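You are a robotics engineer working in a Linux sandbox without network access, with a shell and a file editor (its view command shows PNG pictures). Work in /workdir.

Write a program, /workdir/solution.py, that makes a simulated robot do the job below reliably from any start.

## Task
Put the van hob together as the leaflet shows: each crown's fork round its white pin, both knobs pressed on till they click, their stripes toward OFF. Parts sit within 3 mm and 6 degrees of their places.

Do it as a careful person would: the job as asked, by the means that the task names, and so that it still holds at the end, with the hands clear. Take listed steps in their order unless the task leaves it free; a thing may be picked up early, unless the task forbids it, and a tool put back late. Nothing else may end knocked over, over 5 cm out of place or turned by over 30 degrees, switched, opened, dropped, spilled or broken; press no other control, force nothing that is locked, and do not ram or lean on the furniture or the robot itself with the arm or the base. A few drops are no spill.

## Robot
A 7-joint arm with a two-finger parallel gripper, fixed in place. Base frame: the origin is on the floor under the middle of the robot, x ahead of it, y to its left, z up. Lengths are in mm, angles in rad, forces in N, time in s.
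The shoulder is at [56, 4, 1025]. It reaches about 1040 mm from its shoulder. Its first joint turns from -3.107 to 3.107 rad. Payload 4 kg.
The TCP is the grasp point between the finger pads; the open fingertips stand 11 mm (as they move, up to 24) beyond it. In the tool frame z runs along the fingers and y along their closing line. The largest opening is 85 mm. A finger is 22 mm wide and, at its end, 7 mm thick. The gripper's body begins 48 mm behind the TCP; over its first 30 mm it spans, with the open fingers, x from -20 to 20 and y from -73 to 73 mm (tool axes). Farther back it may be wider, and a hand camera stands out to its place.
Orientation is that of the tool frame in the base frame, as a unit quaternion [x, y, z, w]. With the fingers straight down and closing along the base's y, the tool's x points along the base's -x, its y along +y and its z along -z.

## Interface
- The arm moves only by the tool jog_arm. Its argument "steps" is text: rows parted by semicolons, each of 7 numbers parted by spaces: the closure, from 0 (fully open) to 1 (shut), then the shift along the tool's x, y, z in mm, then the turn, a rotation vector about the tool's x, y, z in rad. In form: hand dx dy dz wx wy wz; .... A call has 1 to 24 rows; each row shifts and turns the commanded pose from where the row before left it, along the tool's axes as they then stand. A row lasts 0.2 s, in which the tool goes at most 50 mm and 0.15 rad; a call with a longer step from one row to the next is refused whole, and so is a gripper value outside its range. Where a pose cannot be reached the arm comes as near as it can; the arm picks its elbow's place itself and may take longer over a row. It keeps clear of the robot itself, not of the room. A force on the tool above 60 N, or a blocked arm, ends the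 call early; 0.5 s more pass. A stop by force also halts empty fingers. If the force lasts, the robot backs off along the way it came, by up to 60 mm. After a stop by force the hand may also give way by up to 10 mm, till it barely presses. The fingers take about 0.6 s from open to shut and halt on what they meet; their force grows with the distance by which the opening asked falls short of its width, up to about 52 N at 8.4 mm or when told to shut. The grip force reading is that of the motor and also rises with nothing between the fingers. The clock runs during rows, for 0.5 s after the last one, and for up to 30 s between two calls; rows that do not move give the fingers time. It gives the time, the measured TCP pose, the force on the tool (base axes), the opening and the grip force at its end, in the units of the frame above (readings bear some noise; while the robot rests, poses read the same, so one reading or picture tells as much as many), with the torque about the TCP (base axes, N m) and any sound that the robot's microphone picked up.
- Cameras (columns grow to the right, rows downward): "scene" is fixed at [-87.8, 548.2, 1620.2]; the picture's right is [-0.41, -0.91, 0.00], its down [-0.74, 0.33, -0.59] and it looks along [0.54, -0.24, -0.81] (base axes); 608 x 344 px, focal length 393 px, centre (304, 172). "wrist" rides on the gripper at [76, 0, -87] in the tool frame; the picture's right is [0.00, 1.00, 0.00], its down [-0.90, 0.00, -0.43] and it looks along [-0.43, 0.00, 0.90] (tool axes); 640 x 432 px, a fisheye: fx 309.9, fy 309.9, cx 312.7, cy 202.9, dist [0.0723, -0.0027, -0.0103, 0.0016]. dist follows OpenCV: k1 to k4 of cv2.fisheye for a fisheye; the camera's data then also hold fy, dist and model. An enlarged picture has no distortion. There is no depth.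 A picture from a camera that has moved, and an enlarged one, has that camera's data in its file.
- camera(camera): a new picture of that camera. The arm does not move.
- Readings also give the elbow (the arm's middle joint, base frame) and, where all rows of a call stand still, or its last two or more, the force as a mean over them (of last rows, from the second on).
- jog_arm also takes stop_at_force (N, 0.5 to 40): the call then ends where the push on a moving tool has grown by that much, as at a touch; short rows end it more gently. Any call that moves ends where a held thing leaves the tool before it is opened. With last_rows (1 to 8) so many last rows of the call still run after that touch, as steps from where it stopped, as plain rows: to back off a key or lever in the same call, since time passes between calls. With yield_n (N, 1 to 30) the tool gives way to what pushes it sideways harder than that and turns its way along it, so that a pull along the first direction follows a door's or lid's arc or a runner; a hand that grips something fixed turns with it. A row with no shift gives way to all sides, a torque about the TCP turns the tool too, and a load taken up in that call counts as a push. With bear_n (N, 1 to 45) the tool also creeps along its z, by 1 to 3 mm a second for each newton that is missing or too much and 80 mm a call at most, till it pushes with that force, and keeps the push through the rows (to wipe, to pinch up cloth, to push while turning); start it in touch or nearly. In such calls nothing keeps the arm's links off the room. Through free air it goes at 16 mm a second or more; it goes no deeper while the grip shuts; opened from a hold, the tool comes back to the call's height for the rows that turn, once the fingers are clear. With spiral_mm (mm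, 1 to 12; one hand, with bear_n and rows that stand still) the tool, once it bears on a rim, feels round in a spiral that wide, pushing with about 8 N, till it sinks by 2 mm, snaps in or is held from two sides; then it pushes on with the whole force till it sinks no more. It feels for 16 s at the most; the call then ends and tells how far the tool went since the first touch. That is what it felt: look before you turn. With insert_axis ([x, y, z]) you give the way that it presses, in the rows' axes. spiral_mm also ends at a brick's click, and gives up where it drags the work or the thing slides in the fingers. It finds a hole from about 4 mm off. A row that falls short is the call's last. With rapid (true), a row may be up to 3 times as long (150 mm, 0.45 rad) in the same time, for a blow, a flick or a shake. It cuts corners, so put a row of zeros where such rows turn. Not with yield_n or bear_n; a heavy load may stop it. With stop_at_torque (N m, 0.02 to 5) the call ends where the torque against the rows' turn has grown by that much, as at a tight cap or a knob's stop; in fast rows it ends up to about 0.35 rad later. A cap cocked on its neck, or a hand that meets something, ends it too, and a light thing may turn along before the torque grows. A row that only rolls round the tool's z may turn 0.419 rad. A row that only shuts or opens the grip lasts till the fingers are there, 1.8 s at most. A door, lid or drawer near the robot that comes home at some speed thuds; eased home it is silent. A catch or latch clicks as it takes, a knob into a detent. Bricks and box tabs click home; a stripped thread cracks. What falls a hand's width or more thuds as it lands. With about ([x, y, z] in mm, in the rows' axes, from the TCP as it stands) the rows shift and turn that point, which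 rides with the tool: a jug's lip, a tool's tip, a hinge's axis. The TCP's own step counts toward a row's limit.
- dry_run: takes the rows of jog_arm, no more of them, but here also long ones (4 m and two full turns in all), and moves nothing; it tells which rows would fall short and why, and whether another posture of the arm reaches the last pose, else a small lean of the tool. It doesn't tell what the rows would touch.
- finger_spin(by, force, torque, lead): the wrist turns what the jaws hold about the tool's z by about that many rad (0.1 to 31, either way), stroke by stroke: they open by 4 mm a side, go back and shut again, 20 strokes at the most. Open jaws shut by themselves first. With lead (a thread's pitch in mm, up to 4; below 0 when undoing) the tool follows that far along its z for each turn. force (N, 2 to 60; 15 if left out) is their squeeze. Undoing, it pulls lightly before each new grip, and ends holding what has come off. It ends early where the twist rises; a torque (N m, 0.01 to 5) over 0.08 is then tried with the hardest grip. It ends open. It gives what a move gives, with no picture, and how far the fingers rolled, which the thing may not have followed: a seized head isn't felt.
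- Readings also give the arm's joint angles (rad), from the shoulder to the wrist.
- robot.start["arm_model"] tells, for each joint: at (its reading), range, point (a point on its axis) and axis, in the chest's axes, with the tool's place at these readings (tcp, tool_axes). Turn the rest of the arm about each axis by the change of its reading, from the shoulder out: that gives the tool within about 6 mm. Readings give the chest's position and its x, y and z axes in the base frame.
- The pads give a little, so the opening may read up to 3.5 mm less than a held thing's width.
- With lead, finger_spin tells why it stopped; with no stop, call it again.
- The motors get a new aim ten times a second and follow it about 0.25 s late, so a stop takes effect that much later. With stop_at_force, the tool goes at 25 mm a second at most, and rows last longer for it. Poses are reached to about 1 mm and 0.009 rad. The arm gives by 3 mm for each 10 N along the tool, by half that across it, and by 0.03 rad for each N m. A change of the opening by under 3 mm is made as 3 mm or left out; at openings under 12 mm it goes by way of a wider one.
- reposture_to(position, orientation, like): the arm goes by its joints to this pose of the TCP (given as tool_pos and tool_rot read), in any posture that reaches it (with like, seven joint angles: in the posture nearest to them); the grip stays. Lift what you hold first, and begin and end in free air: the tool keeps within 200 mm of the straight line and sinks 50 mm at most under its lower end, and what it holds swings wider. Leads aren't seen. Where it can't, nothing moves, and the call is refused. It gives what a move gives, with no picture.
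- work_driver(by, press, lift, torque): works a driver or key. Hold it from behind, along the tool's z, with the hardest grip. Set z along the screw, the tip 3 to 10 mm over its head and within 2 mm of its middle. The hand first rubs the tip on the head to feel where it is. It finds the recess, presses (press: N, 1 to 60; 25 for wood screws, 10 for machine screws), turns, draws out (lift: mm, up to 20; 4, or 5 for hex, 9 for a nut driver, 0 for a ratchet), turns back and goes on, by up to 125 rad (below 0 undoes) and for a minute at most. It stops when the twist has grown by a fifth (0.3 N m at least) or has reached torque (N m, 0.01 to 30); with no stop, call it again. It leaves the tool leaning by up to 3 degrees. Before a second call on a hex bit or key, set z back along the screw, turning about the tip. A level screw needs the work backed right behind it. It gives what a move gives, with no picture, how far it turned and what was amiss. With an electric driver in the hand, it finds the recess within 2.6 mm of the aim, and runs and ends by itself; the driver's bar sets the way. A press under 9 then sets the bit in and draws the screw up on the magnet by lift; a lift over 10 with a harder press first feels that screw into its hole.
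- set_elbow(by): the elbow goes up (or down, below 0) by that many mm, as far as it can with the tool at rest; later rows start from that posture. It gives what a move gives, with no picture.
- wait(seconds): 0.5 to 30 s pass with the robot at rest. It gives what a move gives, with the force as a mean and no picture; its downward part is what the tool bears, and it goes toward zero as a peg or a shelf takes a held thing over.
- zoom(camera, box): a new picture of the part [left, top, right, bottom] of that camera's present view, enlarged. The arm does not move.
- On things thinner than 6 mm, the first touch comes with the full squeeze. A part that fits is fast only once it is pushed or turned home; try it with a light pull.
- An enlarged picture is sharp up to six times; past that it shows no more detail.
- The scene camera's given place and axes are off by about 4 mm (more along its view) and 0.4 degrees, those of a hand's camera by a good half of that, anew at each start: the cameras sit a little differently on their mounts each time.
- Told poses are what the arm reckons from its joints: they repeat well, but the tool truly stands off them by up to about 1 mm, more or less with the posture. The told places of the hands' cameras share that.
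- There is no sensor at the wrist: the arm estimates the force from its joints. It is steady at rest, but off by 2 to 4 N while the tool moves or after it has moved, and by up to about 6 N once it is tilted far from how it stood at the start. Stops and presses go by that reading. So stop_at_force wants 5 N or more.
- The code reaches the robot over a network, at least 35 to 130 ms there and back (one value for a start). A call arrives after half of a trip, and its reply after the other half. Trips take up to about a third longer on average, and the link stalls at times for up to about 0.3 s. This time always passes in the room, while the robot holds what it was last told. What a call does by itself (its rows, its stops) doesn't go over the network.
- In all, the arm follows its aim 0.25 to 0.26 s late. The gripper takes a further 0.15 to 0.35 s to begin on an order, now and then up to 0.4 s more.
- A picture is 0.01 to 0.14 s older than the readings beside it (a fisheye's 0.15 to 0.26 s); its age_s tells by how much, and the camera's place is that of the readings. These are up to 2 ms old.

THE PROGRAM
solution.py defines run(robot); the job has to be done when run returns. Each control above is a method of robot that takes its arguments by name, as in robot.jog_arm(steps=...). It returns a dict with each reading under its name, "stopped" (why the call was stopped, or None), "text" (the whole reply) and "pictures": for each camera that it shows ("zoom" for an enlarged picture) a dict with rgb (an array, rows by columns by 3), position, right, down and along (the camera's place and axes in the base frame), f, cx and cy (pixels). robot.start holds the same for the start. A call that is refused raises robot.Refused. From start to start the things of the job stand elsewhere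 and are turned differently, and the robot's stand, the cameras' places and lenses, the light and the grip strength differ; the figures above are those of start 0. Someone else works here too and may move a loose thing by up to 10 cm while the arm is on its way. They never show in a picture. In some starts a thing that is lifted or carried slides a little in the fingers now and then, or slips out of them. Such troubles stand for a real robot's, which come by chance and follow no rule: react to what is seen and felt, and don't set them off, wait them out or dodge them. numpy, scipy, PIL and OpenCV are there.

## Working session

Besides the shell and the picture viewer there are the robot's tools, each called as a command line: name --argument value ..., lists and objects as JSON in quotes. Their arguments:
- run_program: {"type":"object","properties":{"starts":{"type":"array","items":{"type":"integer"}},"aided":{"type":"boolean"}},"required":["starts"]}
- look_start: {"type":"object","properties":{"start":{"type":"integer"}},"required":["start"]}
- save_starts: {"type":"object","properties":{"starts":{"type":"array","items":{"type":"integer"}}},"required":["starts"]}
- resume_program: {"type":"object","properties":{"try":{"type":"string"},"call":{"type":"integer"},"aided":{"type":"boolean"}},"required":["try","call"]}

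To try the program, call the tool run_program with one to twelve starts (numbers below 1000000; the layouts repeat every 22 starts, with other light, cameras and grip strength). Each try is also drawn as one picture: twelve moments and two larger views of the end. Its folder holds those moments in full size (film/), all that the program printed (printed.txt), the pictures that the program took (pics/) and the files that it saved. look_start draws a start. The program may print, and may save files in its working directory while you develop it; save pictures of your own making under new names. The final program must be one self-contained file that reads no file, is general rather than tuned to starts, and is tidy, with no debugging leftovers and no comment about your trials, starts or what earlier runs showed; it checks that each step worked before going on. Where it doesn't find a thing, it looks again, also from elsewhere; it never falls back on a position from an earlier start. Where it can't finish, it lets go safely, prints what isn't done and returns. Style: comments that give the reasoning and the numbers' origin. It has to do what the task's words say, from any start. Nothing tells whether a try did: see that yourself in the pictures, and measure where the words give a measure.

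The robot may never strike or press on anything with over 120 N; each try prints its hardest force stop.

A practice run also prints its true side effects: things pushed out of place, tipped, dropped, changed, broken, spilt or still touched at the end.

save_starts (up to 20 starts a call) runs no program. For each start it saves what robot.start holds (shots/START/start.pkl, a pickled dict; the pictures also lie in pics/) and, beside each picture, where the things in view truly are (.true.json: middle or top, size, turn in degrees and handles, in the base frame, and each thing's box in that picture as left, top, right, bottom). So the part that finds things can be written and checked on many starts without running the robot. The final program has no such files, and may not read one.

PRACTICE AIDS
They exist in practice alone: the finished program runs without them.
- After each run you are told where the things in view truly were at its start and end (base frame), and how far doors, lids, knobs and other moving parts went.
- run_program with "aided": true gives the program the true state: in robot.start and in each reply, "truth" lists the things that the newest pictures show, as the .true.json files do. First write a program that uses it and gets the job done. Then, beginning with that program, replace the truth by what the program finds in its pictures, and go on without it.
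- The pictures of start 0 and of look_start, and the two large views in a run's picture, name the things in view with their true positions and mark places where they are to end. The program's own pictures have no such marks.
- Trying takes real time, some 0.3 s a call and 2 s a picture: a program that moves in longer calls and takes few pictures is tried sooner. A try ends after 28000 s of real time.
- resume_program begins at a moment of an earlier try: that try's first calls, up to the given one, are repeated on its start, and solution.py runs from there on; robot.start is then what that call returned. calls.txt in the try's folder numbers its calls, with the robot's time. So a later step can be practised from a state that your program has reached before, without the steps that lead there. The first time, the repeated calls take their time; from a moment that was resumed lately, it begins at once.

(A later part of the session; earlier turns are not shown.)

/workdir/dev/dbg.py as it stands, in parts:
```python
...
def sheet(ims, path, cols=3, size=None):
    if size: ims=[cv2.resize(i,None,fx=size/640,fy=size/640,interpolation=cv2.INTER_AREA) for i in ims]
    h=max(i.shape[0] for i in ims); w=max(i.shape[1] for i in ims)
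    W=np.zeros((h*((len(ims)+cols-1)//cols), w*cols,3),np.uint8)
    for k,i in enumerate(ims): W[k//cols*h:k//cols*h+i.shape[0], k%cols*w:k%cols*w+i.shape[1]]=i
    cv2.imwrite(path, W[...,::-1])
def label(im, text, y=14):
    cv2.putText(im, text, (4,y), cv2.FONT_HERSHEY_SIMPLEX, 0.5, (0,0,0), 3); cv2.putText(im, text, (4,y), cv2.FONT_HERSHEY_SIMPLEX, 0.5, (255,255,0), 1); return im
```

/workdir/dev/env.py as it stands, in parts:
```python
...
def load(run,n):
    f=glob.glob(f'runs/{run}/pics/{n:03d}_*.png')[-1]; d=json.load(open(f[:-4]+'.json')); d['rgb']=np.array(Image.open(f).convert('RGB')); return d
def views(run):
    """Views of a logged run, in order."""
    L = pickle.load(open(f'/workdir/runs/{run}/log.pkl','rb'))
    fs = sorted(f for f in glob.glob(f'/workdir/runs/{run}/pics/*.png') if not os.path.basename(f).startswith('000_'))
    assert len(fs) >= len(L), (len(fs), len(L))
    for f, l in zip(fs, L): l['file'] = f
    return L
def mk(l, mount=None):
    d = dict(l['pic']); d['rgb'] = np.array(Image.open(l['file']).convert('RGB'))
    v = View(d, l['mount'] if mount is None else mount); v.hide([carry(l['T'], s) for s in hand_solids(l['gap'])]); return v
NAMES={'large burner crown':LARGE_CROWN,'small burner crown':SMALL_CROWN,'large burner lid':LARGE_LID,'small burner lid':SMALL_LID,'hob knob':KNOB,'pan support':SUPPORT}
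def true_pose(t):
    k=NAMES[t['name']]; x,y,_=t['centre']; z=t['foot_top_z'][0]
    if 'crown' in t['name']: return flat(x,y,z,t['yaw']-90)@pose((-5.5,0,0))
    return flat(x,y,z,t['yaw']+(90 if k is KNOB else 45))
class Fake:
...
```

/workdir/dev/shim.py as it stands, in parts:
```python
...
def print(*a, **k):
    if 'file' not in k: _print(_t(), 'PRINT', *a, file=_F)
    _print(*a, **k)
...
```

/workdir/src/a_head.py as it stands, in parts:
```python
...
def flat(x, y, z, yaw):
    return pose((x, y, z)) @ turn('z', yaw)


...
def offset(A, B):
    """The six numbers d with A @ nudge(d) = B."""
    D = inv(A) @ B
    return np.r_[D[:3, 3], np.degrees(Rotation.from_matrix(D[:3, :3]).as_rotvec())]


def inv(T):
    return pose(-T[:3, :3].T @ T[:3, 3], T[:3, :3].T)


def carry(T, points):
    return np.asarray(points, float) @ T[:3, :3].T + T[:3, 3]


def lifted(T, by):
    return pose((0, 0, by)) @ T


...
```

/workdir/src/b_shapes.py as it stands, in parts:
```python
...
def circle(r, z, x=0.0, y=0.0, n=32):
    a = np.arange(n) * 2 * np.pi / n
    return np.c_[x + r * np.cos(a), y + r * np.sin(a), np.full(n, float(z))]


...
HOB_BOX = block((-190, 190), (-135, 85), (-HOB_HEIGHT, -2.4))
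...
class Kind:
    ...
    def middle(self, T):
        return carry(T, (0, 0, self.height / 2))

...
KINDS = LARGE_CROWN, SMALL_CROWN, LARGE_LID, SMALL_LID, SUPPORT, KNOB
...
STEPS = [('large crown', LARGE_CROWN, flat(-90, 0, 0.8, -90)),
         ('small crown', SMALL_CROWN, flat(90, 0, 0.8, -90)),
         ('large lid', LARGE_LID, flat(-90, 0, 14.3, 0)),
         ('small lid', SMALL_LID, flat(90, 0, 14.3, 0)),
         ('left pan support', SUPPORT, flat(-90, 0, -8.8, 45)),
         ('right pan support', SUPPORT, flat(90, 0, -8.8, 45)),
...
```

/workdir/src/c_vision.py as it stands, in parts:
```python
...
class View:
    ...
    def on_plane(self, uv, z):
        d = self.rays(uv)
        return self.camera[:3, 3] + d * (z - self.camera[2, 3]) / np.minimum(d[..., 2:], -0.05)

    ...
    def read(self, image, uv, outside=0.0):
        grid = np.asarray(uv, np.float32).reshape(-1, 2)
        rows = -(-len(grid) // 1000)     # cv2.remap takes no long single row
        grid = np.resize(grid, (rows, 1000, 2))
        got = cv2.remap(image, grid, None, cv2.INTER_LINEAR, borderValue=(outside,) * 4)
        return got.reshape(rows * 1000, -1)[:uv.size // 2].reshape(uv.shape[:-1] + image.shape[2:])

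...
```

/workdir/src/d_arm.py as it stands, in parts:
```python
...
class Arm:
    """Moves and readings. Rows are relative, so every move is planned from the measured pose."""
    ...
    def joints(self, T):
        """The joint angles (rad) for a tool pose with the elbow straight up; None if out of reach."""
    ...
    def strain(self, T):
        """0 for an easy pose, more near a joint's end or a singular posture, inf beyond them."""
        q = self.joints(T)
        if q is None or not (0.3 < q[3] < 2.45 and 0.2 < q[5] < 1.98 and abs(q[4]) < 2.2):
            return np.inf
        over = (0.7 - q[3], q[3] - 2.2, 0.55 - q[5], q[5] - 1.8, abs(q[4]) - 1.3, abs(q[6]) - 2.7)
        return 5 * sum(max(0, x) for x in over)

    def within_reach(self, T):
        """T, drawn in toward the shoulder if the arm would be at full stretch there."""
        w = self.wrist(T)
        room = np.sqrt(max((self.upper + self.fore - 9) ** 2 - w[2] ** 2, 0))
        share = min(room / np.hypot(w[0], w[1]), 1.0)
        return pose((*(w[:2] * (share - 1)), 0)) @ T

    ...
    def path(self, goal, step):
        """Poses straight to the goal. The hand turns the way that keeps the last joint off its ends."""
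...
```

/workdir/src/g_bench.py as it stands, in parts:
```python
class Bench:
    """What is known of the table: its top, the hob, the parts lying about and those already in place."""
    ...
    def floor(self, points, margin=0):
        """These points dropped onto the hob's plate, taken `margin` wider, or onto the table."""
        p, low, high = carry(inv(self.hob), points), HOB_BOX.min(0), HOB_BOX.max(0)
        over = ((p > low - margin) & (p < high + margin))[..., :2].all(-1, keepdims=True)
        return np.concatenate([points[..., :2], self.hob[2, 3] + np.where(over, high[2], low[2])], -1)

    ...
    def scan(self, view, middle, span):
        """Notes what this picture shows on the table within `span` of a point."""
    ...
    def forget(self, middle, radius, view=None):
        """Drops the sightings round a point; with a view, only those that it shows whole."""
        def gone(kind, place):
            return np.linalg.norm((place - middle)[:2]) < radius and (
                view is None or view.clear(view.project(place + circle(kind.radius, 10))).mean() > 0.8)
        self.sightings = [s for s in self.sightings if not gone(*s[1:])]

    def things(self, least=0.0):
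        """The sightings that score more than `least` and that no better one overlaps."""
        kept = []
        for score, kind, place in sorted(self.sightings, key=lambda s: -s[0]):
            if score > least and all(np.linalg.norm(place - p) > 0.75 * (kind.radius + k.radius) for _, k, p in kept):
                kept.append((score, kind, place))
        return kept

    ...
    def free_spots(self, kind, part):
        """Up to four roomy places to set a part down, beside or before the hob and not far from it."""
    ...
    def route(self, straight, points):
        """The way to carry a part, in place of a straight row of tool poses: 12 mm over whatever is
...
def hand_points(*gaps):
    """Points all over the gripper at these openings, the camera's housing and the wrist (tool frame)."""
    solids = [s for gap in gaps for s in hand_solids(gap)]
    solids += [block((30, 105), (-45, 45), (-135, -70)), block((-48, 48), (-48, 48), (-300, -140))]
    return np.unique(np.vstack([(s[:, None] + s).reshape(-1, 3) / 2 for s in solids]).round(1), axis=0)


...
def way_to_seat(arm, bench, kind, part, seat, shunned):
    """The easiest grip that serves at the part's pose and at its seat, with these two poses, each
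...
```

```bash
cd /workdir && for f in t8 t9 t10 t11 dbg; do echo "#### $f"; cat dev/$f.py; done; nproc; free -g; ls shots shots/0 shots/0/pics
```

```text
#### t8
exec(open('/workdir/dev/env.py').read())
import time, collections
HB={0:(587,318),1:(587,319),2:(658,248),3:(587,318),4:(552,283),5:(552,283),6:(587,248),7:(658,319),8:(623,283),9:(623,283),10:(658,248),11:(623,283),12:(552,283),13:(552,283),14:(587,319),15:(552,354),16:(623,354),17:(552,354),18:(552,354),19:(623,354)}
rng=np.random.default_rng(int(sys.argv[1]) if len(sys.argv)>1 else 0); tot=collections.Counter(); bad=collections.Counter(); rough=collections.Counter()
for i in range(20):
    r=Fake(i); a=Arm(r); th={}
    for f in glob.glob(f'shots/{i}/pics/*.true.json'):
        for t in json.load(open(f))['things']: th[(t['name'],tuple(t['centre']))]=t
    H=flat(*HB[i],783,-45)
    for rep in range(12):
      b=Bench(H); parts=[(NAMES[t['name']],true_pose(t)) for t in th.values() if t['name'] in NAMES]
      for name,kind,seat in STEPS:
        j=[n for n,(k,P) in enumerate(parts) if k is kind][0]; P0=parts.pop(j)[1]; P=P0
        def rad(k): return k.rings[0][0]+(4 if k is SUPPORT else 0)
        for _ in range(100 if rep else 0):
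            an=rng.uniform(0,6.283); Q=pose((*(rng.uniform(40,100)*np.array([np.cos(an),np.sin(an)])),0))@P0@turn('z',rng.uniform(-180,180) if rep%2 else 0)
            pts=carry(inv(H)@Q,np.vstack(kind.shape.solids))
            if np.maximum(HOB_BOX.min(0)-pts,pts-HOB_BOX.max(0))[:,:2].max(1).min()<3 or pts[:,1].max()>140 or pts[:,1].min()<-300: continue
            if any(np.linalg.norm(carry(inv(H),R[:3,3])[:2]-pts[:,:2],axis=1).min()<k.radius+3 or np.linalg.norm(R[:3,3]-Q[:3,3])<rad(k)+rad(kind) for k,R in parts): continue
            P=Q; break
        b.sightings=[(0.6,k,R[:3,3]) for k,R in parts]; tot[kind.name]+=1
        try:
            g,P2,S=choose_grip(a,b,kind,P,H@seat,[])
            if g.cost>=3: rough[kind.name]+=1
        except Trouble as e:
            bad[kind.name]+=1; print(i,rep,name,'hobframe',carry(inv(H),P[:3,3])[:2].round(),'yaw',round(yaw_of(inv(H)@P)),'radial',round(np.linalg.norm(P[:2,3]-(60,0))))
        b.placed.append((kind,seat))
print(tot,bad,rough)
#### t9
exec(open('/workdir/dev/env.py').read())
import time
L = views('009_start8'); v = mk(L[33]); t=time.time()
T = rest_fit(v, LARGE_LID, np.array([281,274,740.8])); print(T, time.time()-t)
arm = Arm(Fake(8)); b = Bench(flat(622.1,282.1,783.2,-45.3), arm.shoulder)
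b.placed=[(k,s) for _,k,s in STEPS[:2]]
for i in (5,6,7,8): 
    vv=mk(L[i]); b.scan(vv, vv.on_plane(np.array([312.,150]), b.table), 270)
print([(k.name,round(s,2),p.round()) for s,k,p in b.things(0.4)]); b.stands=[p for s,k,p in b.things(0.45)]
b.forget(np.array([307,340,740]),30); b.forget(np.array([664,-53,740]),30); b.forget(np.array([204,413,740]),30)
t=time.time(); print(fallen_sightings(mk(L[31]), LARGE_LID, b.floor, np.array([365,344,740.8])), time.time()-t)
t=time.time(); print(way_to_seat(arm,b,LARGE_LID,T,b.hob@STEPS[2][2],[]), time.time()-t)
t=time.time(); g,s,e=way_to_table(arm,b,LARGE_LID,T,[]); print(g.cost, s@g.take, e, e@g.hold, lean_of(e), time.time()-t); print(arm.joints(s@g.take), arm.joints(e@g.hold))
#### t10
exec(open('/workdir/dev/env.py').read())
seen={}
for d in sorted(glob.glob('runs/013_start*'))+sorted(glob.glob('runs/012_start*')):
    L=pickle.load(open(d+'/log.pkl','rb')); line=next(l for l in open(d+'/dev.txt') if 'learn_hob' in l)
    n=[float(x) for x in re.findall(r'-?\d+\.?\d*', line.split('learn_hob')[1])]; hob=flat(*n[:4]); got={}
    for l in L[:11]:
        for t in l['truth'] or []: got.setdefault((t['name'],round(t['centre'][0]/30),round(t['centre'][1]/30)),t)
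    out=[]
    for t in got.values():
        if 'leaflet' in t['name'] or 'support' in t['name']:
            p=carry(inv(hob),t['centre']); out.append('%s (%d,%d) %s'%(t['name'][-7:],p[0],p[1], (t['size'],t['yaw']) if 'leaf' in t['name'] else ''))
    print(d[5:], ' | '.join(out))
print([t for t in got.values() if 'leaf' in t['name']])
#### t11
exec(open('/workdir/dev/env.py').read())
ims=[]
xs,ys=np.meshgrid(np.arange(-700,700,5.),np.arange(-450,400,5.))
for d in sorted(glob.glob('runs/013_start*'))+sorted(glob.glob('runs/009_start*')):
    L=views(d[5:]); line=next(l for l in open(d+'/dev.txt') if 'learn_hob' in l)
    n=[float(x) for x in re.findall(r'-?\d+\.?\d*', line.split('learn_hob')[1])]; hob=flat(*n[:4])
    P=carry(hob,np.dstack([xs,ys,np.full(xs.shape,-HOB_HEIGHT)])); acc=np.zeros(xs.shape); out=[]
    for l in [l for l in L[:12] if l['pic'].get('dist') is not None][1:6]:
        v=mk(l); uv=v.project(P); c=v.read(v.slopes(1.0)[2],uv); ch=(c[...,0]-c[...,2])/(c[...,0]+c[...,2]+20); ok=v.clear(uv)
        ring=ok&(abs(xs)<290)&(ys>-220)&(ys<50)&((abs(xs)>230)|(ys<-160)); plate=ok&(abs(xs)<150)&(ys>-90)&(ys<40); floor=ok&(ys<-380)&(c.sum(-1)>150)
        out.append('%s|%.2f|%.2f'%(np.percentile(ch[ring],[20,50]).round(2), np.median(ch[plate]) if plate.any() else 9, np.percentile(ch[floor],90) if floor.any() else 9))
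        acc=np.maximum(acc,ch*ok)
    print(d[5:],' '.join(out))
    ims.append(label(cv2.applyColorMap(np.clip(acc[::-1]/0.4*255,0,255).astype(np.uint8),cv2.COLORMAP_JET)[...,::-1].copy(),d[5:]))
sheet(ims,'pics/m.png',5)
#### dbg
np.set_printoptions(suppress=True, precision=2, linewidth=200)
def overlay(view, items, hidden=True):
    im = np.clip(view.rgb,0,255).astype(np.uint8).copy()
    if hidden:
        cs,_ = cv2.findContours(view.hidden, cv2.RETR_LIST, cv2.CHAIN_APPROX_NONE); cv2.drawContours(im, cs, -1, (0,120,255), 1)
    for it in items:
        if isinstance(it, Fit):
            if not hasattr(it,'tried'): continue
            uv = view.project(carry(it.pose, it.tried)); ok = it.found
        else:
            p,_,_ = edge_points(view, it[0], it[1], 600); uv = view.project(carry(it[1], p)); ok = np.ones(len(uv), bool)
        for u,o in zip(uv,ok):
            cv2.circle(im, tuple(np.round(u*16).astype(int)), 16, (0,255,0) if o else (255,0,0), -1, cv2.LINE_AA, 4)
    return im
def sheet(ims, path, cols=3, size=None):
    if size: ims=[cv2.resize(i,None,fx=size/640,fy=size/640,interpolation=cv2.INTER_AREA) for i in ims]
    h=max(i.shape[0] for i in ims); w=max(i.shape[1] for i in ims)
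    W=np.zeros((h*((len(ims)+cols-1)//cols), w*cols,3),np.uint8)
    for k,i in enumerate(ims): W[k//cols*h:k//cols*h+i.shape[0], k%cols*w:k%cols*w+i.shape[1]]=i
    cv2.imwrite(path, W[...,::-1])
def label(im, text, y=14):
    cv2.putText(im, text, (4,y), cv2.FONT_HERSHEY_SIMPLEX, 0.5, (0,0,0), 3); cv2.putText(im, text, (4,y), cv2.FONT_HERSHEY_SIMPLEX, 0.5, (255,255,0), 1); return im
2
               total        used        free      shared  buff/cache   available
Mem:               3           0           3           0           0           3
Swap:              0           0           0
shots:
0
1
10
11
12
13
14
15
16
17
18
19
2
3
4
5
6
7
8
9

shots/0:
pics
start.pkl

shots/0/pics:
000_scene.json
000_scene.png
000_scene.true.json
000_wrist.json
000_wrist.png
000_wrist.true.json
```

```bash
cd /workdir && python3 - <<'E'
exec(open('dev/env.py').read())
for r in sorted(glob.glob('runs/013_*')):
    if not os.path.exists(r+'/cases.pkl'): continue
    for c in pickle.load(open(r+'/cases.pkl','rb')):
        t=c['truth']
        print(r[5:], c['kind'], c['mode'], c['wide'], c['zoom'], {k:v for k,v in t.items() if k in ('centre','size','yaw','foot_top_z','tilt','tipped')})
print(t)
E
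```

```text
013_start1 small crown high 16 17 {'centre': [573.0, 280.0, 792.0], 'size': [42.0, 53.0, 20.0], 'yaw': -58.0, 'tilt': 0, 'foot_top_z': [782.0, 802.0]}
013_start1 small crown high 18 19 {'centre': [573.0, 280.0, 792.0], 'size': [42.0, 53.0, 20.0], 'yaw': -58.0, 'tilt': 0, 'foot_top_z': [782.0, 802.0]}
013_start1 small lid flip 26 27 {'centre': [725.0, -43.0, 747.0], 'size': [44.0, 44.0, 14.0], 'yaw': -180.0, 'tilt': 180, 'foot_top_z': [740.0, 754.0]}
013_start1 small lid flip 28 29 {'centre': [725.0, -43.0, 747.0], 'size': [44.0, 44.0, 14.0], 'yaw': -180.0, 'tilt': 180, 'foot_top_z': [740.0, 754.0]}
013_start1 pan support seat 34 35 {'centre': [514.0, 398.0, 806.0], 'size': [136.0, 136.0, 49.0], 'yaw': -137.0, 'tilt': 0, 'foot_top_z': [782.0, 831.0]}
013_start1 pan support seat 36 37 {'centre': [514.0, 398.0, 806.0], 'size': [136.0, 136.0, 49.0], 'yaw': -137.0, 'tilt': 0, 'foot_top_z': [782.0, 831.0]}
013_start1 pan support high 42 43 {'centre': [763.0, 276.0, 785.0], 'size': [136.0, 136.0, 49.0], 'yaw': 78.0, 'tilt': 20, 'foot_top_z': [731.0, 840.0]}
013_start1 pan support high 44 45 {'centre': [763.0, 276.0, 785.0], 'size': [136.0, 136.0, 49.0], 'yaw': 78.0, 'tilt': 20, 'foot_top_z': [731.0, 840.0]}
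013_start1 knob high 50 51 {'centre': [398.0, 188.0, 757.0], 'size': [36.0, 36.0, 26.0], 'yaw': -18.0, 'tilt': 90, 'foot_top_z': [735.0, 779.0]}
013_start1 knob high 52 53 {'centre': [398.0, 188.0, 757.0], 'size': [36.0, 36.0, 26.0], 'yaw': -18.0, 'tilt': 90, 'foot_top_z': [735.0, 779.0]}
013_start1 knob flip 58 59 {'centre': [837.0, 69.0, 757.0], 'size': [36.0, 36.0, 26.0], 'yaw': -30.0, 'tilt': 90, 'foot_top_z': [732.0, 783.0]}
013_start1 knob flip 60 61 {'centre': [837.0, 69.0, 757.0], 'size': [36.0, 36.0, 26.0], 'yaw': -30.0, 'tilt': 90, 'foot_top_z': [732.0, 783.0]}
013_start11 small crown flip 19 20 {'centre': [372.0, 442.0, 758.0], 'size': [42.0, 53.0, 20.0], 'yaw': 135.0, 'tilt': 90, 'foot_top_z': [727.0, 790.0]}
013_start11 small crown flip 21 22 {'centre': [372.0, 442.0, 758.0], 'size': [42.0, 53.0, 20.0], 'yaw': 135.0, 'tilt': 90, 'foot_top_z': [727.0, 790.0]}
013_start13 small crown flip 19 20 {'centre': [748.0, -69.0, 758.0], 'size': [42.0, 53.0, 20.0], 'yaw': -14.0, 'tilt': 90, 'foot_top_z': [727.0, 790.0]}
013_start13 small crown flip 21 22 {'centre': [748.0, -69.0, 758.0], 'size': [42.0, 53.0, 20.0], 'yaw': -14.0, 'tilt': 90, 'foot_top_z': [727.0, 790.0]}
013_start13 large lid seat 27 28 {'centre': [489.0, 348.0, 804.0], 'size': [56.0, 56.0, 14.0], 'yaw': 172.0, 'tilt': 0, 'foot_top_z': [797.0, 811.0]}
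013_start13 large lid seat 29 30 {'centre': [489.0, 348.0, 804.0], 'size': [56.0, 56.0, 14.0], 'yaw': 172.0, 'tilt': 0, 'foot_top_z': [797.0, 811.0]}
013_start13 small lid flip 35 36 {'centre': [698.0, -16.0, 747.0], 'size': [44.0, 44.0, 14.0], 'yaw': 37.0, 'tilt': 180, 'foot_top_z': [740.0, 754.0]}
013_start13 small lid flip 37 38 {'centre': [698.0, -16.0, 747.0], 'size': [44.0, 44.0, 14.0], 'yaw': 37.0, 'tilt': 180, 'foot_top_z': [740.0, 754.0]}
013_start13 pan support seat 43 44 {'centre': [464.0, 348.0, 806.0], 'size': [136.0, 136.0, 49.0], 'yaw': 45.0, 'tilt': 0, 'foot_top_z': [782.0, 831.0]}
013_start13 pan support seat 45 46 {'centre': [464.0, 348.0, 806.0], 'size': [136.0, 136.0, 49.0], 'yaw': 45.0, 'tilt': 0, 'foot_top_z': [782.0, 831.0]}
013_start13 pan support path 51 52 {'centre': [644.0, 225.0, 808.0], 'size': [136.0, 136.0, 49.0], 'yaw': -143.0, 'tilt': 1, 'foot_top_z': [782.0, 833.0]}
013_start13 pan support path 53 54 {'centre': [644.0, 225.0, 808.0], 'size': [136.0, 136.0, 49.0], 'yaw': -143.0, 'tilt': 1, 'foot_top_z': [782.0, 833.0]}
013_start13 knob high 59 60 {'centre': [443.0, 154.0, 753.0], 'size': [36.0, 36.0, 26.0], 'yaw': 97.0, 'tilt': 180, 'foot_top_z': [740.0, 766.0]}
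013_start13 knob high 61 62 {'centre': [443.0, 154.0, 753.0], 'size': [36.0, 36.0, 26.0], 'yaw': 97.0, 'tilt': 180, 'foot_top_z': [740.0, 766.0]}
013_start13 knob flip 67 68 {'centre': [316.0, 448.0, 757.0], 'size': [36.0, 36.0, 26.0], 'yaw': -120.0, 'tilt': 90, 'foot_top_z': [732.0, 783.0]}
013_start13 knob flip 69 70 {'centre': [316.0, 448.0, 757.0], 'size': [36.0, 36.0, 26.0], 'yaw': -120.0, 'tilt': 90, 'foot_top_z': [732.0, 783.0]}
013_start14 pan support seat 37 38 {'centre': [526.0, 395.0, 806.0], 'size': [136.0, 136.0, 49.0], 'yaw': -133.0, 'tilt': 0, 'foot_top_z': [782.0, 831.0]}
013_start14 pan support seat 39 40 {'centre': [526.0, 395.0, 806.0], 'size': [136.0, 136.0, 49.0], 'yaw': -133.0, 'tilt': 0, 'foot_top_z': [782.0, 831.0]}
013_start14 pan support high 45 46 {'centre': [676.0, 281.0, 809.0], 'size': [136.0, 136.0, 49.0], 'yaw': -44.0, 'tilt': 3, 'foot_top_z': [781.0, 837.0]}
013_start14 pan support high 47 48 {'centre': [676.0, 281.0, 809.0], 'size': [136.0, 136.0, 49.0], 'yaw': -44.0, 'tilt': 3, 'foot_top_z': [781.0, 837.0]}
013_start14 knob path 57 58 {'centre': [379.0, 436.0, 753.0], 'size': [36.0, 36.0, 26.0], 'yaw': 116.0, 'tilt': 131, 'foot_top_z': [731.0, 775.0]}
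013_start14 knob path 59 60 {'centre': [379.0, 436.0, 753.0], 'size': [36.0, 36.0, 26.0], 'yaw': 116.0, 'tilt': 131, 'foot_top_z': [731.0, 775.0]}
013_start17 pan support path 37 38 {'centre': [685.0, 381.0, 784.0], 'size': [136.0, 136.0, 49.0], 'yaw': -135.0, 'tilt': 27, 'foot_top_z': [732.0, 837.0]}
013_start17 pan support path 39 40 {'centre': [685.0, 381.0, 784.0], 'size': [136.0, 136.0, 49.0], 'yaw': -135.0, 'tilt': 27, 'foot_top_z': [732.0, 837.0]}
013_start17 pan support path 45 46 {'centre': [592.0, 306.0, 812.0], 'size': [136.0, 136.0, 49.0], 'yaw': 47.0, 'tilt': 7, 'foot_top_z': [780.0, 844.0]}
013_start17 pan support path 47 48 {'centre': [592.0, 306.0, 812.0], 'size': [136.0, 136.0, 49.0], 'yaw': 47.0, 'tilt': 7, 'foot_top_z': [780.0, 844.0]}
013_start17 knob flip 53 54 {'centre': [254.0, 477.0, 757.0], 'size': [36.0, 36.0, 26.0], 'yaw': -90.0, 'tilt': 90, 'foot_top_z': [735.0, 779.0]}
013_start17 knob flip 55 56 {'centre': [254.0, 477.0, 757.0], 'size': [36.0, 36.0, 26.0], 'yaw': -90.0, 'tilt': 90, 'foot_top_z': [735.0, 779.0]}
013_start17 knob seat 61 62 {'centre': [519.0, 240.0, 802.0], 'size': [36.0, 36.0, 26.0], 'yaw': -36.0, 'tilt': 28, 'foot_top_z': [780.0, 823.0]}
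013_start17 knob seat 63 64 {'centre': [519.0, 240.0, 802.0], 'size': [36.0, 36.0, 26.0], 'yaw': -36.0, 'tilt': 28, 'foot_top_z': [780.0, 823.0]}
013_start2 large crown high 13 14 {'centre': [676.0, 105.0, 792.0], 'size': [54.0, 65.0, 20.0], 'yaw': 57.0, 'tilt': 0, 'foot_top_z': [782.0, 802.0]}
013_start2 large crown high 15 16 {'centre': [676.0, 105.0, 792.0], 'size': [54.0, 65.0, 20.0], 'yaw': 57.0, 'tilt': 0, 'foot_top_z': [782.0, 802.0]}
013_start2 small crown high 21 22 {'centre': [498.0, 285.0, 792.0], 'size': [42.0, 53.0, 20.0], 'yaw': -126.0, 'tilt': 0, 'foot_top_z': [782.0, 802.0]}
013_start2 small crown high 23 24 {'centre': [498.0, 285.0, 792.0], 'size': [42.0, 53.0, 20.0], 'yaw': -126.0, 'tilt': 0, 'foot_top_z': [782.0, 802.0]}
013_start2 large lid flip 29 30 {'centre': [353.0, 280.0, 747.0], 'size': [56.0, 56.0, 14.0], 'yaw': 6.0, 'tilt': 180, 'foot_top_z': [740.0, 754.0]}
013_start2 large lid flip 31 32 {'centre': [353.0, 280.0, 747.0], 'size': [56.0, 56.0, 14.0], 'yaw': 6.0, 'tilt': 180, 'foot_top_z': [740.0, 754.0]}
013_start6 large lid path 22 23 {'centre': [456.0, 352.0, 789.0], 'size': [56.0, 56.0, 14.0], 'yaw': 170.0, 'tilt': 0, 'foot_top_z': [782.0, 796.0]}
013_start6 large lid path 24 25 {'centre': [456.0, 352.0, 789.0], 'size': [56.0, 56.0, 14.0], 'yaw': 170.0, 'tilt': 0, 'foot_top_z': [782.0, 796.0]}
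013_start6 small lid path 30 31 {'centre': [651.0, 146.0, 790.0], 'size': [44.0, 44.0, 14.0], 'yaw': -151.0, 'tilt': 9, 'foot_top_z': [778.0, 802.0]}
013_start6 small lid path 32 33 {'centre': [651.0, 146.0, 790.0], 'size': [44.0, 44.0, 14.0], 'yaw': -151.0, 'tilt': 9, 'foot_top_z': [778.0, 802.0]}
013_start6 pan support path 38 39 {'centre': [630.0, 328.0, 798.0], 'size': [136.0, 136.0, 49.0], 'yaw': -127.0, 'tilt': 26, 'foot_top_z': [742.0, 854.0]}
013_start6 pan support path 40 41 {'centre': [630.0, 328.0, 798.0], 'size': [136.0, 136.0, 49.0], 'yaw': -127.0, 'tilt': 26, 'foot_top_z': [742.0, 854.0]}
013_start6 pan support seat 46 47 {'centre': [687.0, 179.0, 822.0], 'size': [136.0, 136.0, 49.0], 'yaw': 42.0, 'tilt': 20, 'foot_top_z': [775.0, 869.0]}
013_start6 pan support seat 48 49 {'centre': [687.0, 179.0, 822.0], 'size': [136.0, 136.0, 49.0], 'yaw': 42.0, 'tilt': 20, 'foot_top_z': [775.0, 869.0]}
013_start6 knob path 54 55 {'centre': [569.0, 133.0, 795.0], 'size': [36.0, 36.0, 26.0], 'yaw': 77.0, 'tilt': 0, 'foot_top_z': [782.0, 808.0]}
013_start6 knob path 56 57 {'centre': [569.0, 133.0, 795.0], 'size': [36.0, 36.0, 26.0], 'yaw': 77.0, 'tilt': 0, 'foot_top_z': [782.0, 808.0]}
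013_start6 knob path 62 63 {'centre': [505.0, 182.0, 795.0], 'size': [36.0, 36.0, 26.0], 'yaw': -49.0, 'tilt': 0, 'foot_top_z': [782.0, 808.0]}
013_start6 knob path 64 65 {'centre': [505.0, 182.0, 795.0], 'size': [36.0, 36.0, 26.0], 'yaw': -49.0, 'tilt': 0, 'foot_top_z': [782.0, 808.0]}
013_start7 large crown flip 13 14 {'centre': [663.0, 13.0, 750.0], 'size': [54.0, 65.0, 20.0], 'yaw': 168.0, 'tilt': 180, 'foot_top_z': [740.0, 760.0]}
013_start7 large crown flip 15 16 {'centre': [663.0, 13.0, 750.0], 'size': [54.0, 65.0, 20.0], 'yaw': 168.0, 'tilt': 180, 'foot_top_z': [740.0, 760.0]}
013_start9 large lid path 22 23 {'centre': [336.0, 410.0, 747.0], 'size': [56.0, 56.0, 14.0], 'yaw': 178.0, 'tilt': 0, 'foot_top_z': [740.0, 754.0]}
013_start9 large lid path 24 25 {'centre': [336.0, 410.0, 747.0], 'size': [56.0, 56.0, 14.0], 'yaw': 178.0, 'tilt': 0, 'foot_top_z': [740.0, 754.0]}
013_start9 pan support seat 36 37 {'centre': [544.0, 359.0, 806.0], 'size': [136.0, 136.0, 49.0], 'yaw': -135.0, 'tilt': 0, 'foot_top_z': [782.0, 831.0]}
013_start9 pan support seat 38 39 {'centre': [544.0, 359.0, 806.0], 'size': [136.0, 136.0, 49.0], 'yaw': -135.0, 'tilt': 0, 'foot_top_z': [782.0, 831.0]}
013_start9 pan support seat 44 45 {'centre': [662.0, 210.0, 806.0], 'size': [136.0, 136.0, 49.0], 'yaw': -133.0, 'tilt': 0, 'foot_top_z': [782.0, 831.0]}
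013_start9 pan support seat 46 47 {'centre': [662.0, 210.0, 806.0], 'size': [136.0, 136.0, 49.0], 'yaw': -133.0, 'tilt': 0, 'foot_top_z': [782.0, 831.0]}
013_start9 knob path 52 53 {'centre': [529.0, 120.0, 753.0], 'size': [36.0, 36.0, 26.0], 'yaw': 8.0, 'tilt': 0, 'foot_top_z': [740.0, 766.0]}
013_start9 knob path 54 55 {'centre': [529.0, 120.0, 753.0], 'size': [36.0, 36.0, 26.0], 'yaw': 8.0, 'tilt': 0, 'foot_top_z': [740.0, 766.0]}
013_start9 knob flip 60 61 {'centre': [384.0, 607.0, 753.0], 'size': [36.0, 36.0, 26.0], 'yaw': 94.0, 'tilt': 0, 'foot_top_z': [740.0, 766.0]}
013_start9 knob flip 62 63 {'centre': [384.0, 607.0, 753.0], 'size': [36.0, 36.0, 26.0], 'yaw': 94.0, 'tilt': 0, 'foot_top_z': [740.0, 766.0]}
{'name': 'hob knob', 'centre': [384.0, 607.0, 753.0], 'size': [36.0, 36.0, 26.0], 'yaw': 94.0, 'tilt': 0, 'foot_top_z': [740.0, 766.0]}
```

```bash
cd /workdir && cat >> dev/env.py <<'E'
def hob_of(run):
    line=next(l for l in open('/workdir/runs/%s/dev.txt'%run) if 'learn_hob' in l)
    n=[float(x) for x in re.findall(r'-?\d+\.?\d*', line.split('learn_hob')[1])]; return flat(*n[:4])
def bench_of(run):
    L=views(run); b=Bench(hob_of(run))
    for l in [l for l in L[:12] if l['tag']=='survey' or l['up']=='survey'][:4]:
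        v=mk(l); b.scan(v, v.on_plane(np.array([312.,150]), b.table), 270)
    return b
KN={k.name:k for k in KINDS}
E
cat > dev/t12.py <<'E'
exec(open('/workdir/dev/env.py').read())
import time
ims=[]
for run in sys.argv[1:]:
    i=int(run.split('start')[1]); a=Arm(Fake(i)); b=bench_of(run); H=b.hob
    th={}
    for f in glob.glob(f'shots/{i}/pics/*.true.json'):
        for t in json.load(open(f))['things']: th[(t['name'],tuple(t['centre']))]=t
    parts=[(NAMES[t['name']],true_pose(t)) for t in th.values() if t['name'] in NAMES]
    im=cv2.applyColorMap(np.clip(b.wood*1.2+100,0,255).astype(np.uint8),cv2.COLORMAP_BONE)[...,::-1].copy(); im[b.wood<=0]//=2
    im=cv2.resize(im,None,fx=2.5,fy=2.5)
    px=lambda p: tuple(((carry(inv(H),p)-b.PLAN[0,0])[:2]/2).round().astype(int))
    for s,k,p in b.things(0.42): cv2.circle(im,px(p),int(k.radius/2),(255,255,0),1)
    cv2.rectangle(im,px(carry(H,HOB_BOX.min(0))),px(carry(H,HOB_BOX.max(0))),(0,255,255),1)
    out=[]
    for name,kind,seat in STEPS:
        js=[n for n,(k,P) in enumerate(parts) if k is kind]
        if not js: out.append('%s ?'%name); b.placed.append((kind,seat)); continue
        P=parts.pop(js[0])[1]; t=time.time()
        way=way_to_seat(a,b,kind,P,H@seat,[]); t1=time.time()-t
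        if way is None: out.append('%s NONE'%name); continue
        g,S,E=way; b.forget(kind.middle(P),kind.radius)
        T0=lifted(S@g.hold,14); a.reply=dict(a.reply,tool_pos=T0[:3,3],tool_rot=Rotation.from_matrix(T0[:3,:3]).as_quat()); a.reply['joint angles']=a.joints(S@g.take)
        pts=np.vstack([hand_points(round(g.width)),carry(inv(g.hold),kind.points)]); t=time.time()
        R=b.route([a.pose]+a.path(lifted(E@g.hold,28),8),pts); t2=time.time()-t
        C=np.array([(T@inv(g.hold))[:3,3] for T in R]); st=max(a.strain(a.within_reach(T)) for T in R)
        for c in C: cv2.circle(im,px(c),1,(int(min(255,(c[2]-b.floor(c)[2])*3)),255-int(min(255,(c[2]-b.floor(c)[2])*3)),0),-1)
        step=max(np.linalg.norm(offset(A,B)[:3]) for A,B in zip(R,R[1:])); rot=max(np.linalg.norm(offset(A,B)[3:]) for A,B in zip(R,R[1:]))
        out.append('%s c%.1f n%d h%.0f/%.0f st%.1f step%.0f/%.1f %.1fs/%.1fs'%(name[:9],g.cost,len(R),np.mean(C[:,2]-b.floor(C)[:,2]),np.max(C[:,2]-b.floor(C)[:,2]),st,step,rot,t1,t2))
        if name=='large lid':
            for s in b.free_spots(kind,P): cv2.drawMarker(im,px(s),(255,0,255),cv2.MARKER_CROSS,10)
        b.placed.append((kind,seat))
    print(run,' | '.join(out)); ims.append(label(im[::-1].copy(),run))
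sheet(ims,'pics/m.png',2)
E
python3 dev/t12.py 009_start10 009_start12 009_start16 009_start19 013_start6 013_start2
```

```text
009_start10 large cro c0.2 n51 h21/52 st0.0 step14/0.5 0.0s/0.1s | small cro c0.6 n31 h26/52 st0.0 step14/4.0 0.0s/0.0s | large lid c0.0 n43 h24/52 st0.3 step14/1.7 0.0s/0.1s | small lid c0.0 n46 h22/52 st0.1 step14/0.5 0.0s/0.1s | left pan  c0.2 n31 h34/73 st0.2 step14/1.5 0.0s/0.0s | right pan c0.0 n33 h35/65 st0.0 step14/1.0 0.0s/0.0s | left knob c0.0 n24 h27/55 st0.2 step13/7.8 0.0s/0.0s | right kno c0.0 n18 h31/52 st0.0 step14/1.6 0.0s/0.0s
009_start12 large cro c0.4 n62 h21/52 st0.0 step14/2.2 0.0s/0.1s | small cro c0.2 n68 h20/52 st1.1 step14/1.0 0.0s/0.1s | large lid c0.0 n35 h27/52 st0.0 step14/2.0 0.0s/0.0s | small lid c0.0 n37 h25/52 st0.0 step14/0.3 0.0s/0.0s | left pan  c0.0 n50 h27/65 st0.8 step14/0.1 0.0s/0.1s | right pan c0.2 n42 h29/65 st0.8 step14/4.6 0.0s/0.1s | left knob c0.0 n38 h20/52 st0.3 step14/2.6 0.0s/0.0s | right kno c0.5 n24 h28/55 st0.0 step13/7.8 0.0s/0.0s
009_start16 large cro c0.2 n44 h23/52 st0.0 step14/0.2 0.0s/0.1s | small cro c0.2 n62 h23/52 st0.0 step14/3.0 0.0s/0.1s | large lid c0.0 n33 h28/52 st0.0 step14/2.6 0.0s/0.0s | small lid c0.0 n53 h22/52 st0.0 step14/0.9 0.0s/0.1s | left pan  c0.2 n27 h40/83 st0.0 step14/2.3 0.0s/0.0s | right pan c0.0 n36 h32/65 st0.2 step14/1.1 0.0s/0.1s | left knob c0.0 n20 h32/52 st0.0 step14/7.6 0.0s/0.0s | right kno c0.0 n32 h24/52 st0.0 step14/4.6 0.0s/0.0s
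009_start19 large cro c1.1 n30 h27/52 st0.1 step14/5.9 0.0s/0.0s | small cro c0.2 n48 h21/52 st0.0 step14/2.1 0.0s/0.1s | large lid c0.0 n51 h24/52 st0.3 step14/1.9 0.0s/0.1s | small lid c0.0 n33 h29/52 st0.0 step14/0.9 0.0s/0.0s | left pan  c0.0 n33 h32/65 st0.1 step14/1.5 0.0s/0.0s | right pan c0.5 n44 h28/73 st0.9 step14/2.4 0.0s/0.1s | left knob c0.0 n26 h27/55 st0.9 step14/8.0 0.0s/0.0s | right kno c1.0 n41 h20/52 st1.2 step14/3.8 0.0s/0.0s
013_start6 large cro c0.4 n51 h20/52 st0.0 step14/0.2 0.0s/0.1s | small cro c0.2 n53 h22/52 st0.0 step14/3.2 0.0s/0.1s | large lid c0.0 n29 h30/52 st0.0 step14/0.5 0.0s/0.0s | small lid c0.0 n27 h27/52 st0.0 step14/2.4 0.0s/0.0s | left pan  c0.0 n58 h28/73 st1.6 step14/1.1 0.0s/0.1s | right pan c0.0 n33 h33/75 st0.0 step14/3.2 0.0s/0.0s | left knob c0.0 n43 h19/52 st0.0 step14/1.2 0.0s/0.0s | right kno c1.0 n45 h18/52 st0.2 step14/3.3 0.0s/0.0s
013_start2 large cro c0.4 n50 h21/52 st0.0 step14/3.7 0.0s/0.1s | small cro c0.4 n68 h18/52 st0.1 step14/2.2 0.0s/0.1s | large lid c0.0 n27 h32/52 st0.0 step14/5.9 0.0s/0.0s | small lid c0.0 n43 h24/52 st0.0 step14/0.7 0.0s/0.0s | left pan  c0.0 n41 h34/81 st0.6 step15/2.8 0.0s/0.1s | right pan c0.0 n29 h35/65 st0.0 step14/0.3 0.0s/0.0s | left knob c0.0 n33 h21/52 st0.0 step14/3.6 0.0s/0.0s | right kno c0.0 n20 h27/52 st0.0 step14/7.8 0.0s/0.0s
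```

View /workdir/pics/m.png

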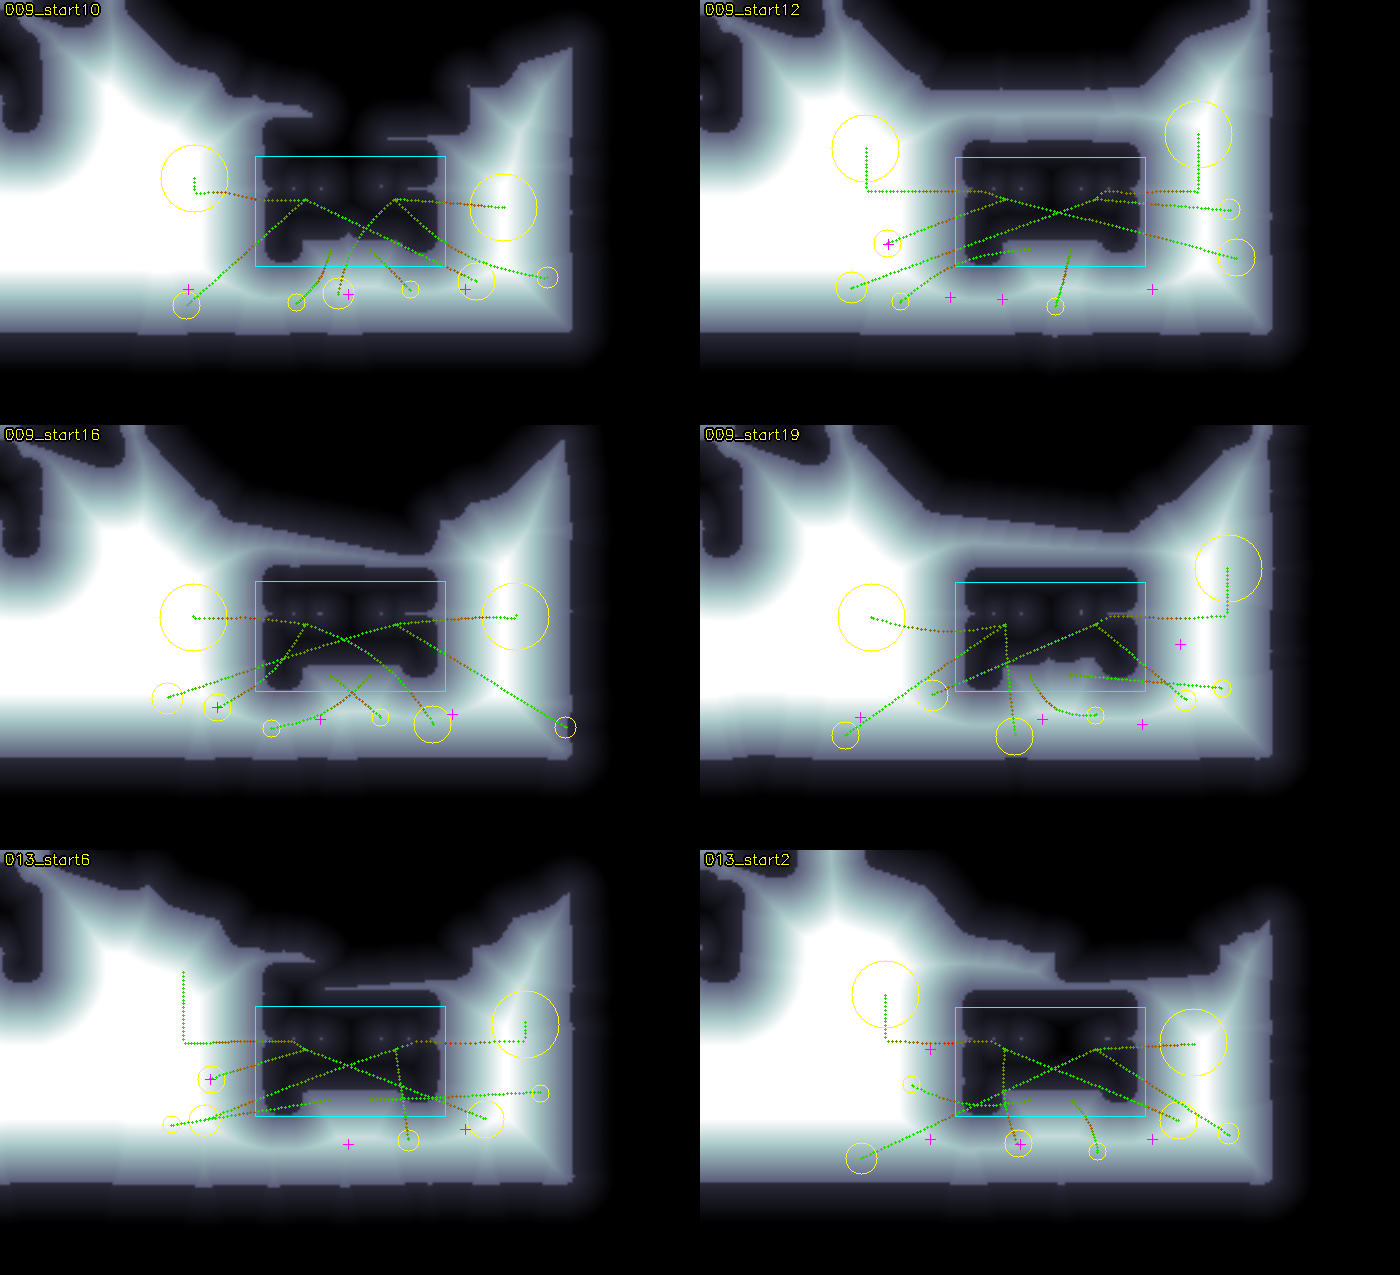

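```bash
cd /workdir && cat >> dev/env.py <<'E'
def cases():
    out=[]
    for r in sorted(glob.glob('/workdir/runs/*/cases.pkl')):
        run=r.split('/')[-2]; L=views(run)
        for c in pickle.load(open(r,'rb')):
            c.update(run=run,L=L,K=KN[c['kind']]); out.append(c)
    return out
E
cat > dev/t13.py <<'E'
exec(open('/workdir/dev/env.py').read())
C=[c for c in cases() if c['kind']!='pan support']
ims=[label(cv2.resize(mk(c['L'][c['zoom']]).rgb.astype(np.uint8),(640,640)),'%d %s t%d'%(n,c['kind'],c['truth']['tilt']),24) for n,c in enumerate(cases()) if c['kind']!='pan support']
print(len(ims)); sheet(ims,'pics/m.png',8,220)
E
python3 dev/t13.py
```

```text
48
```

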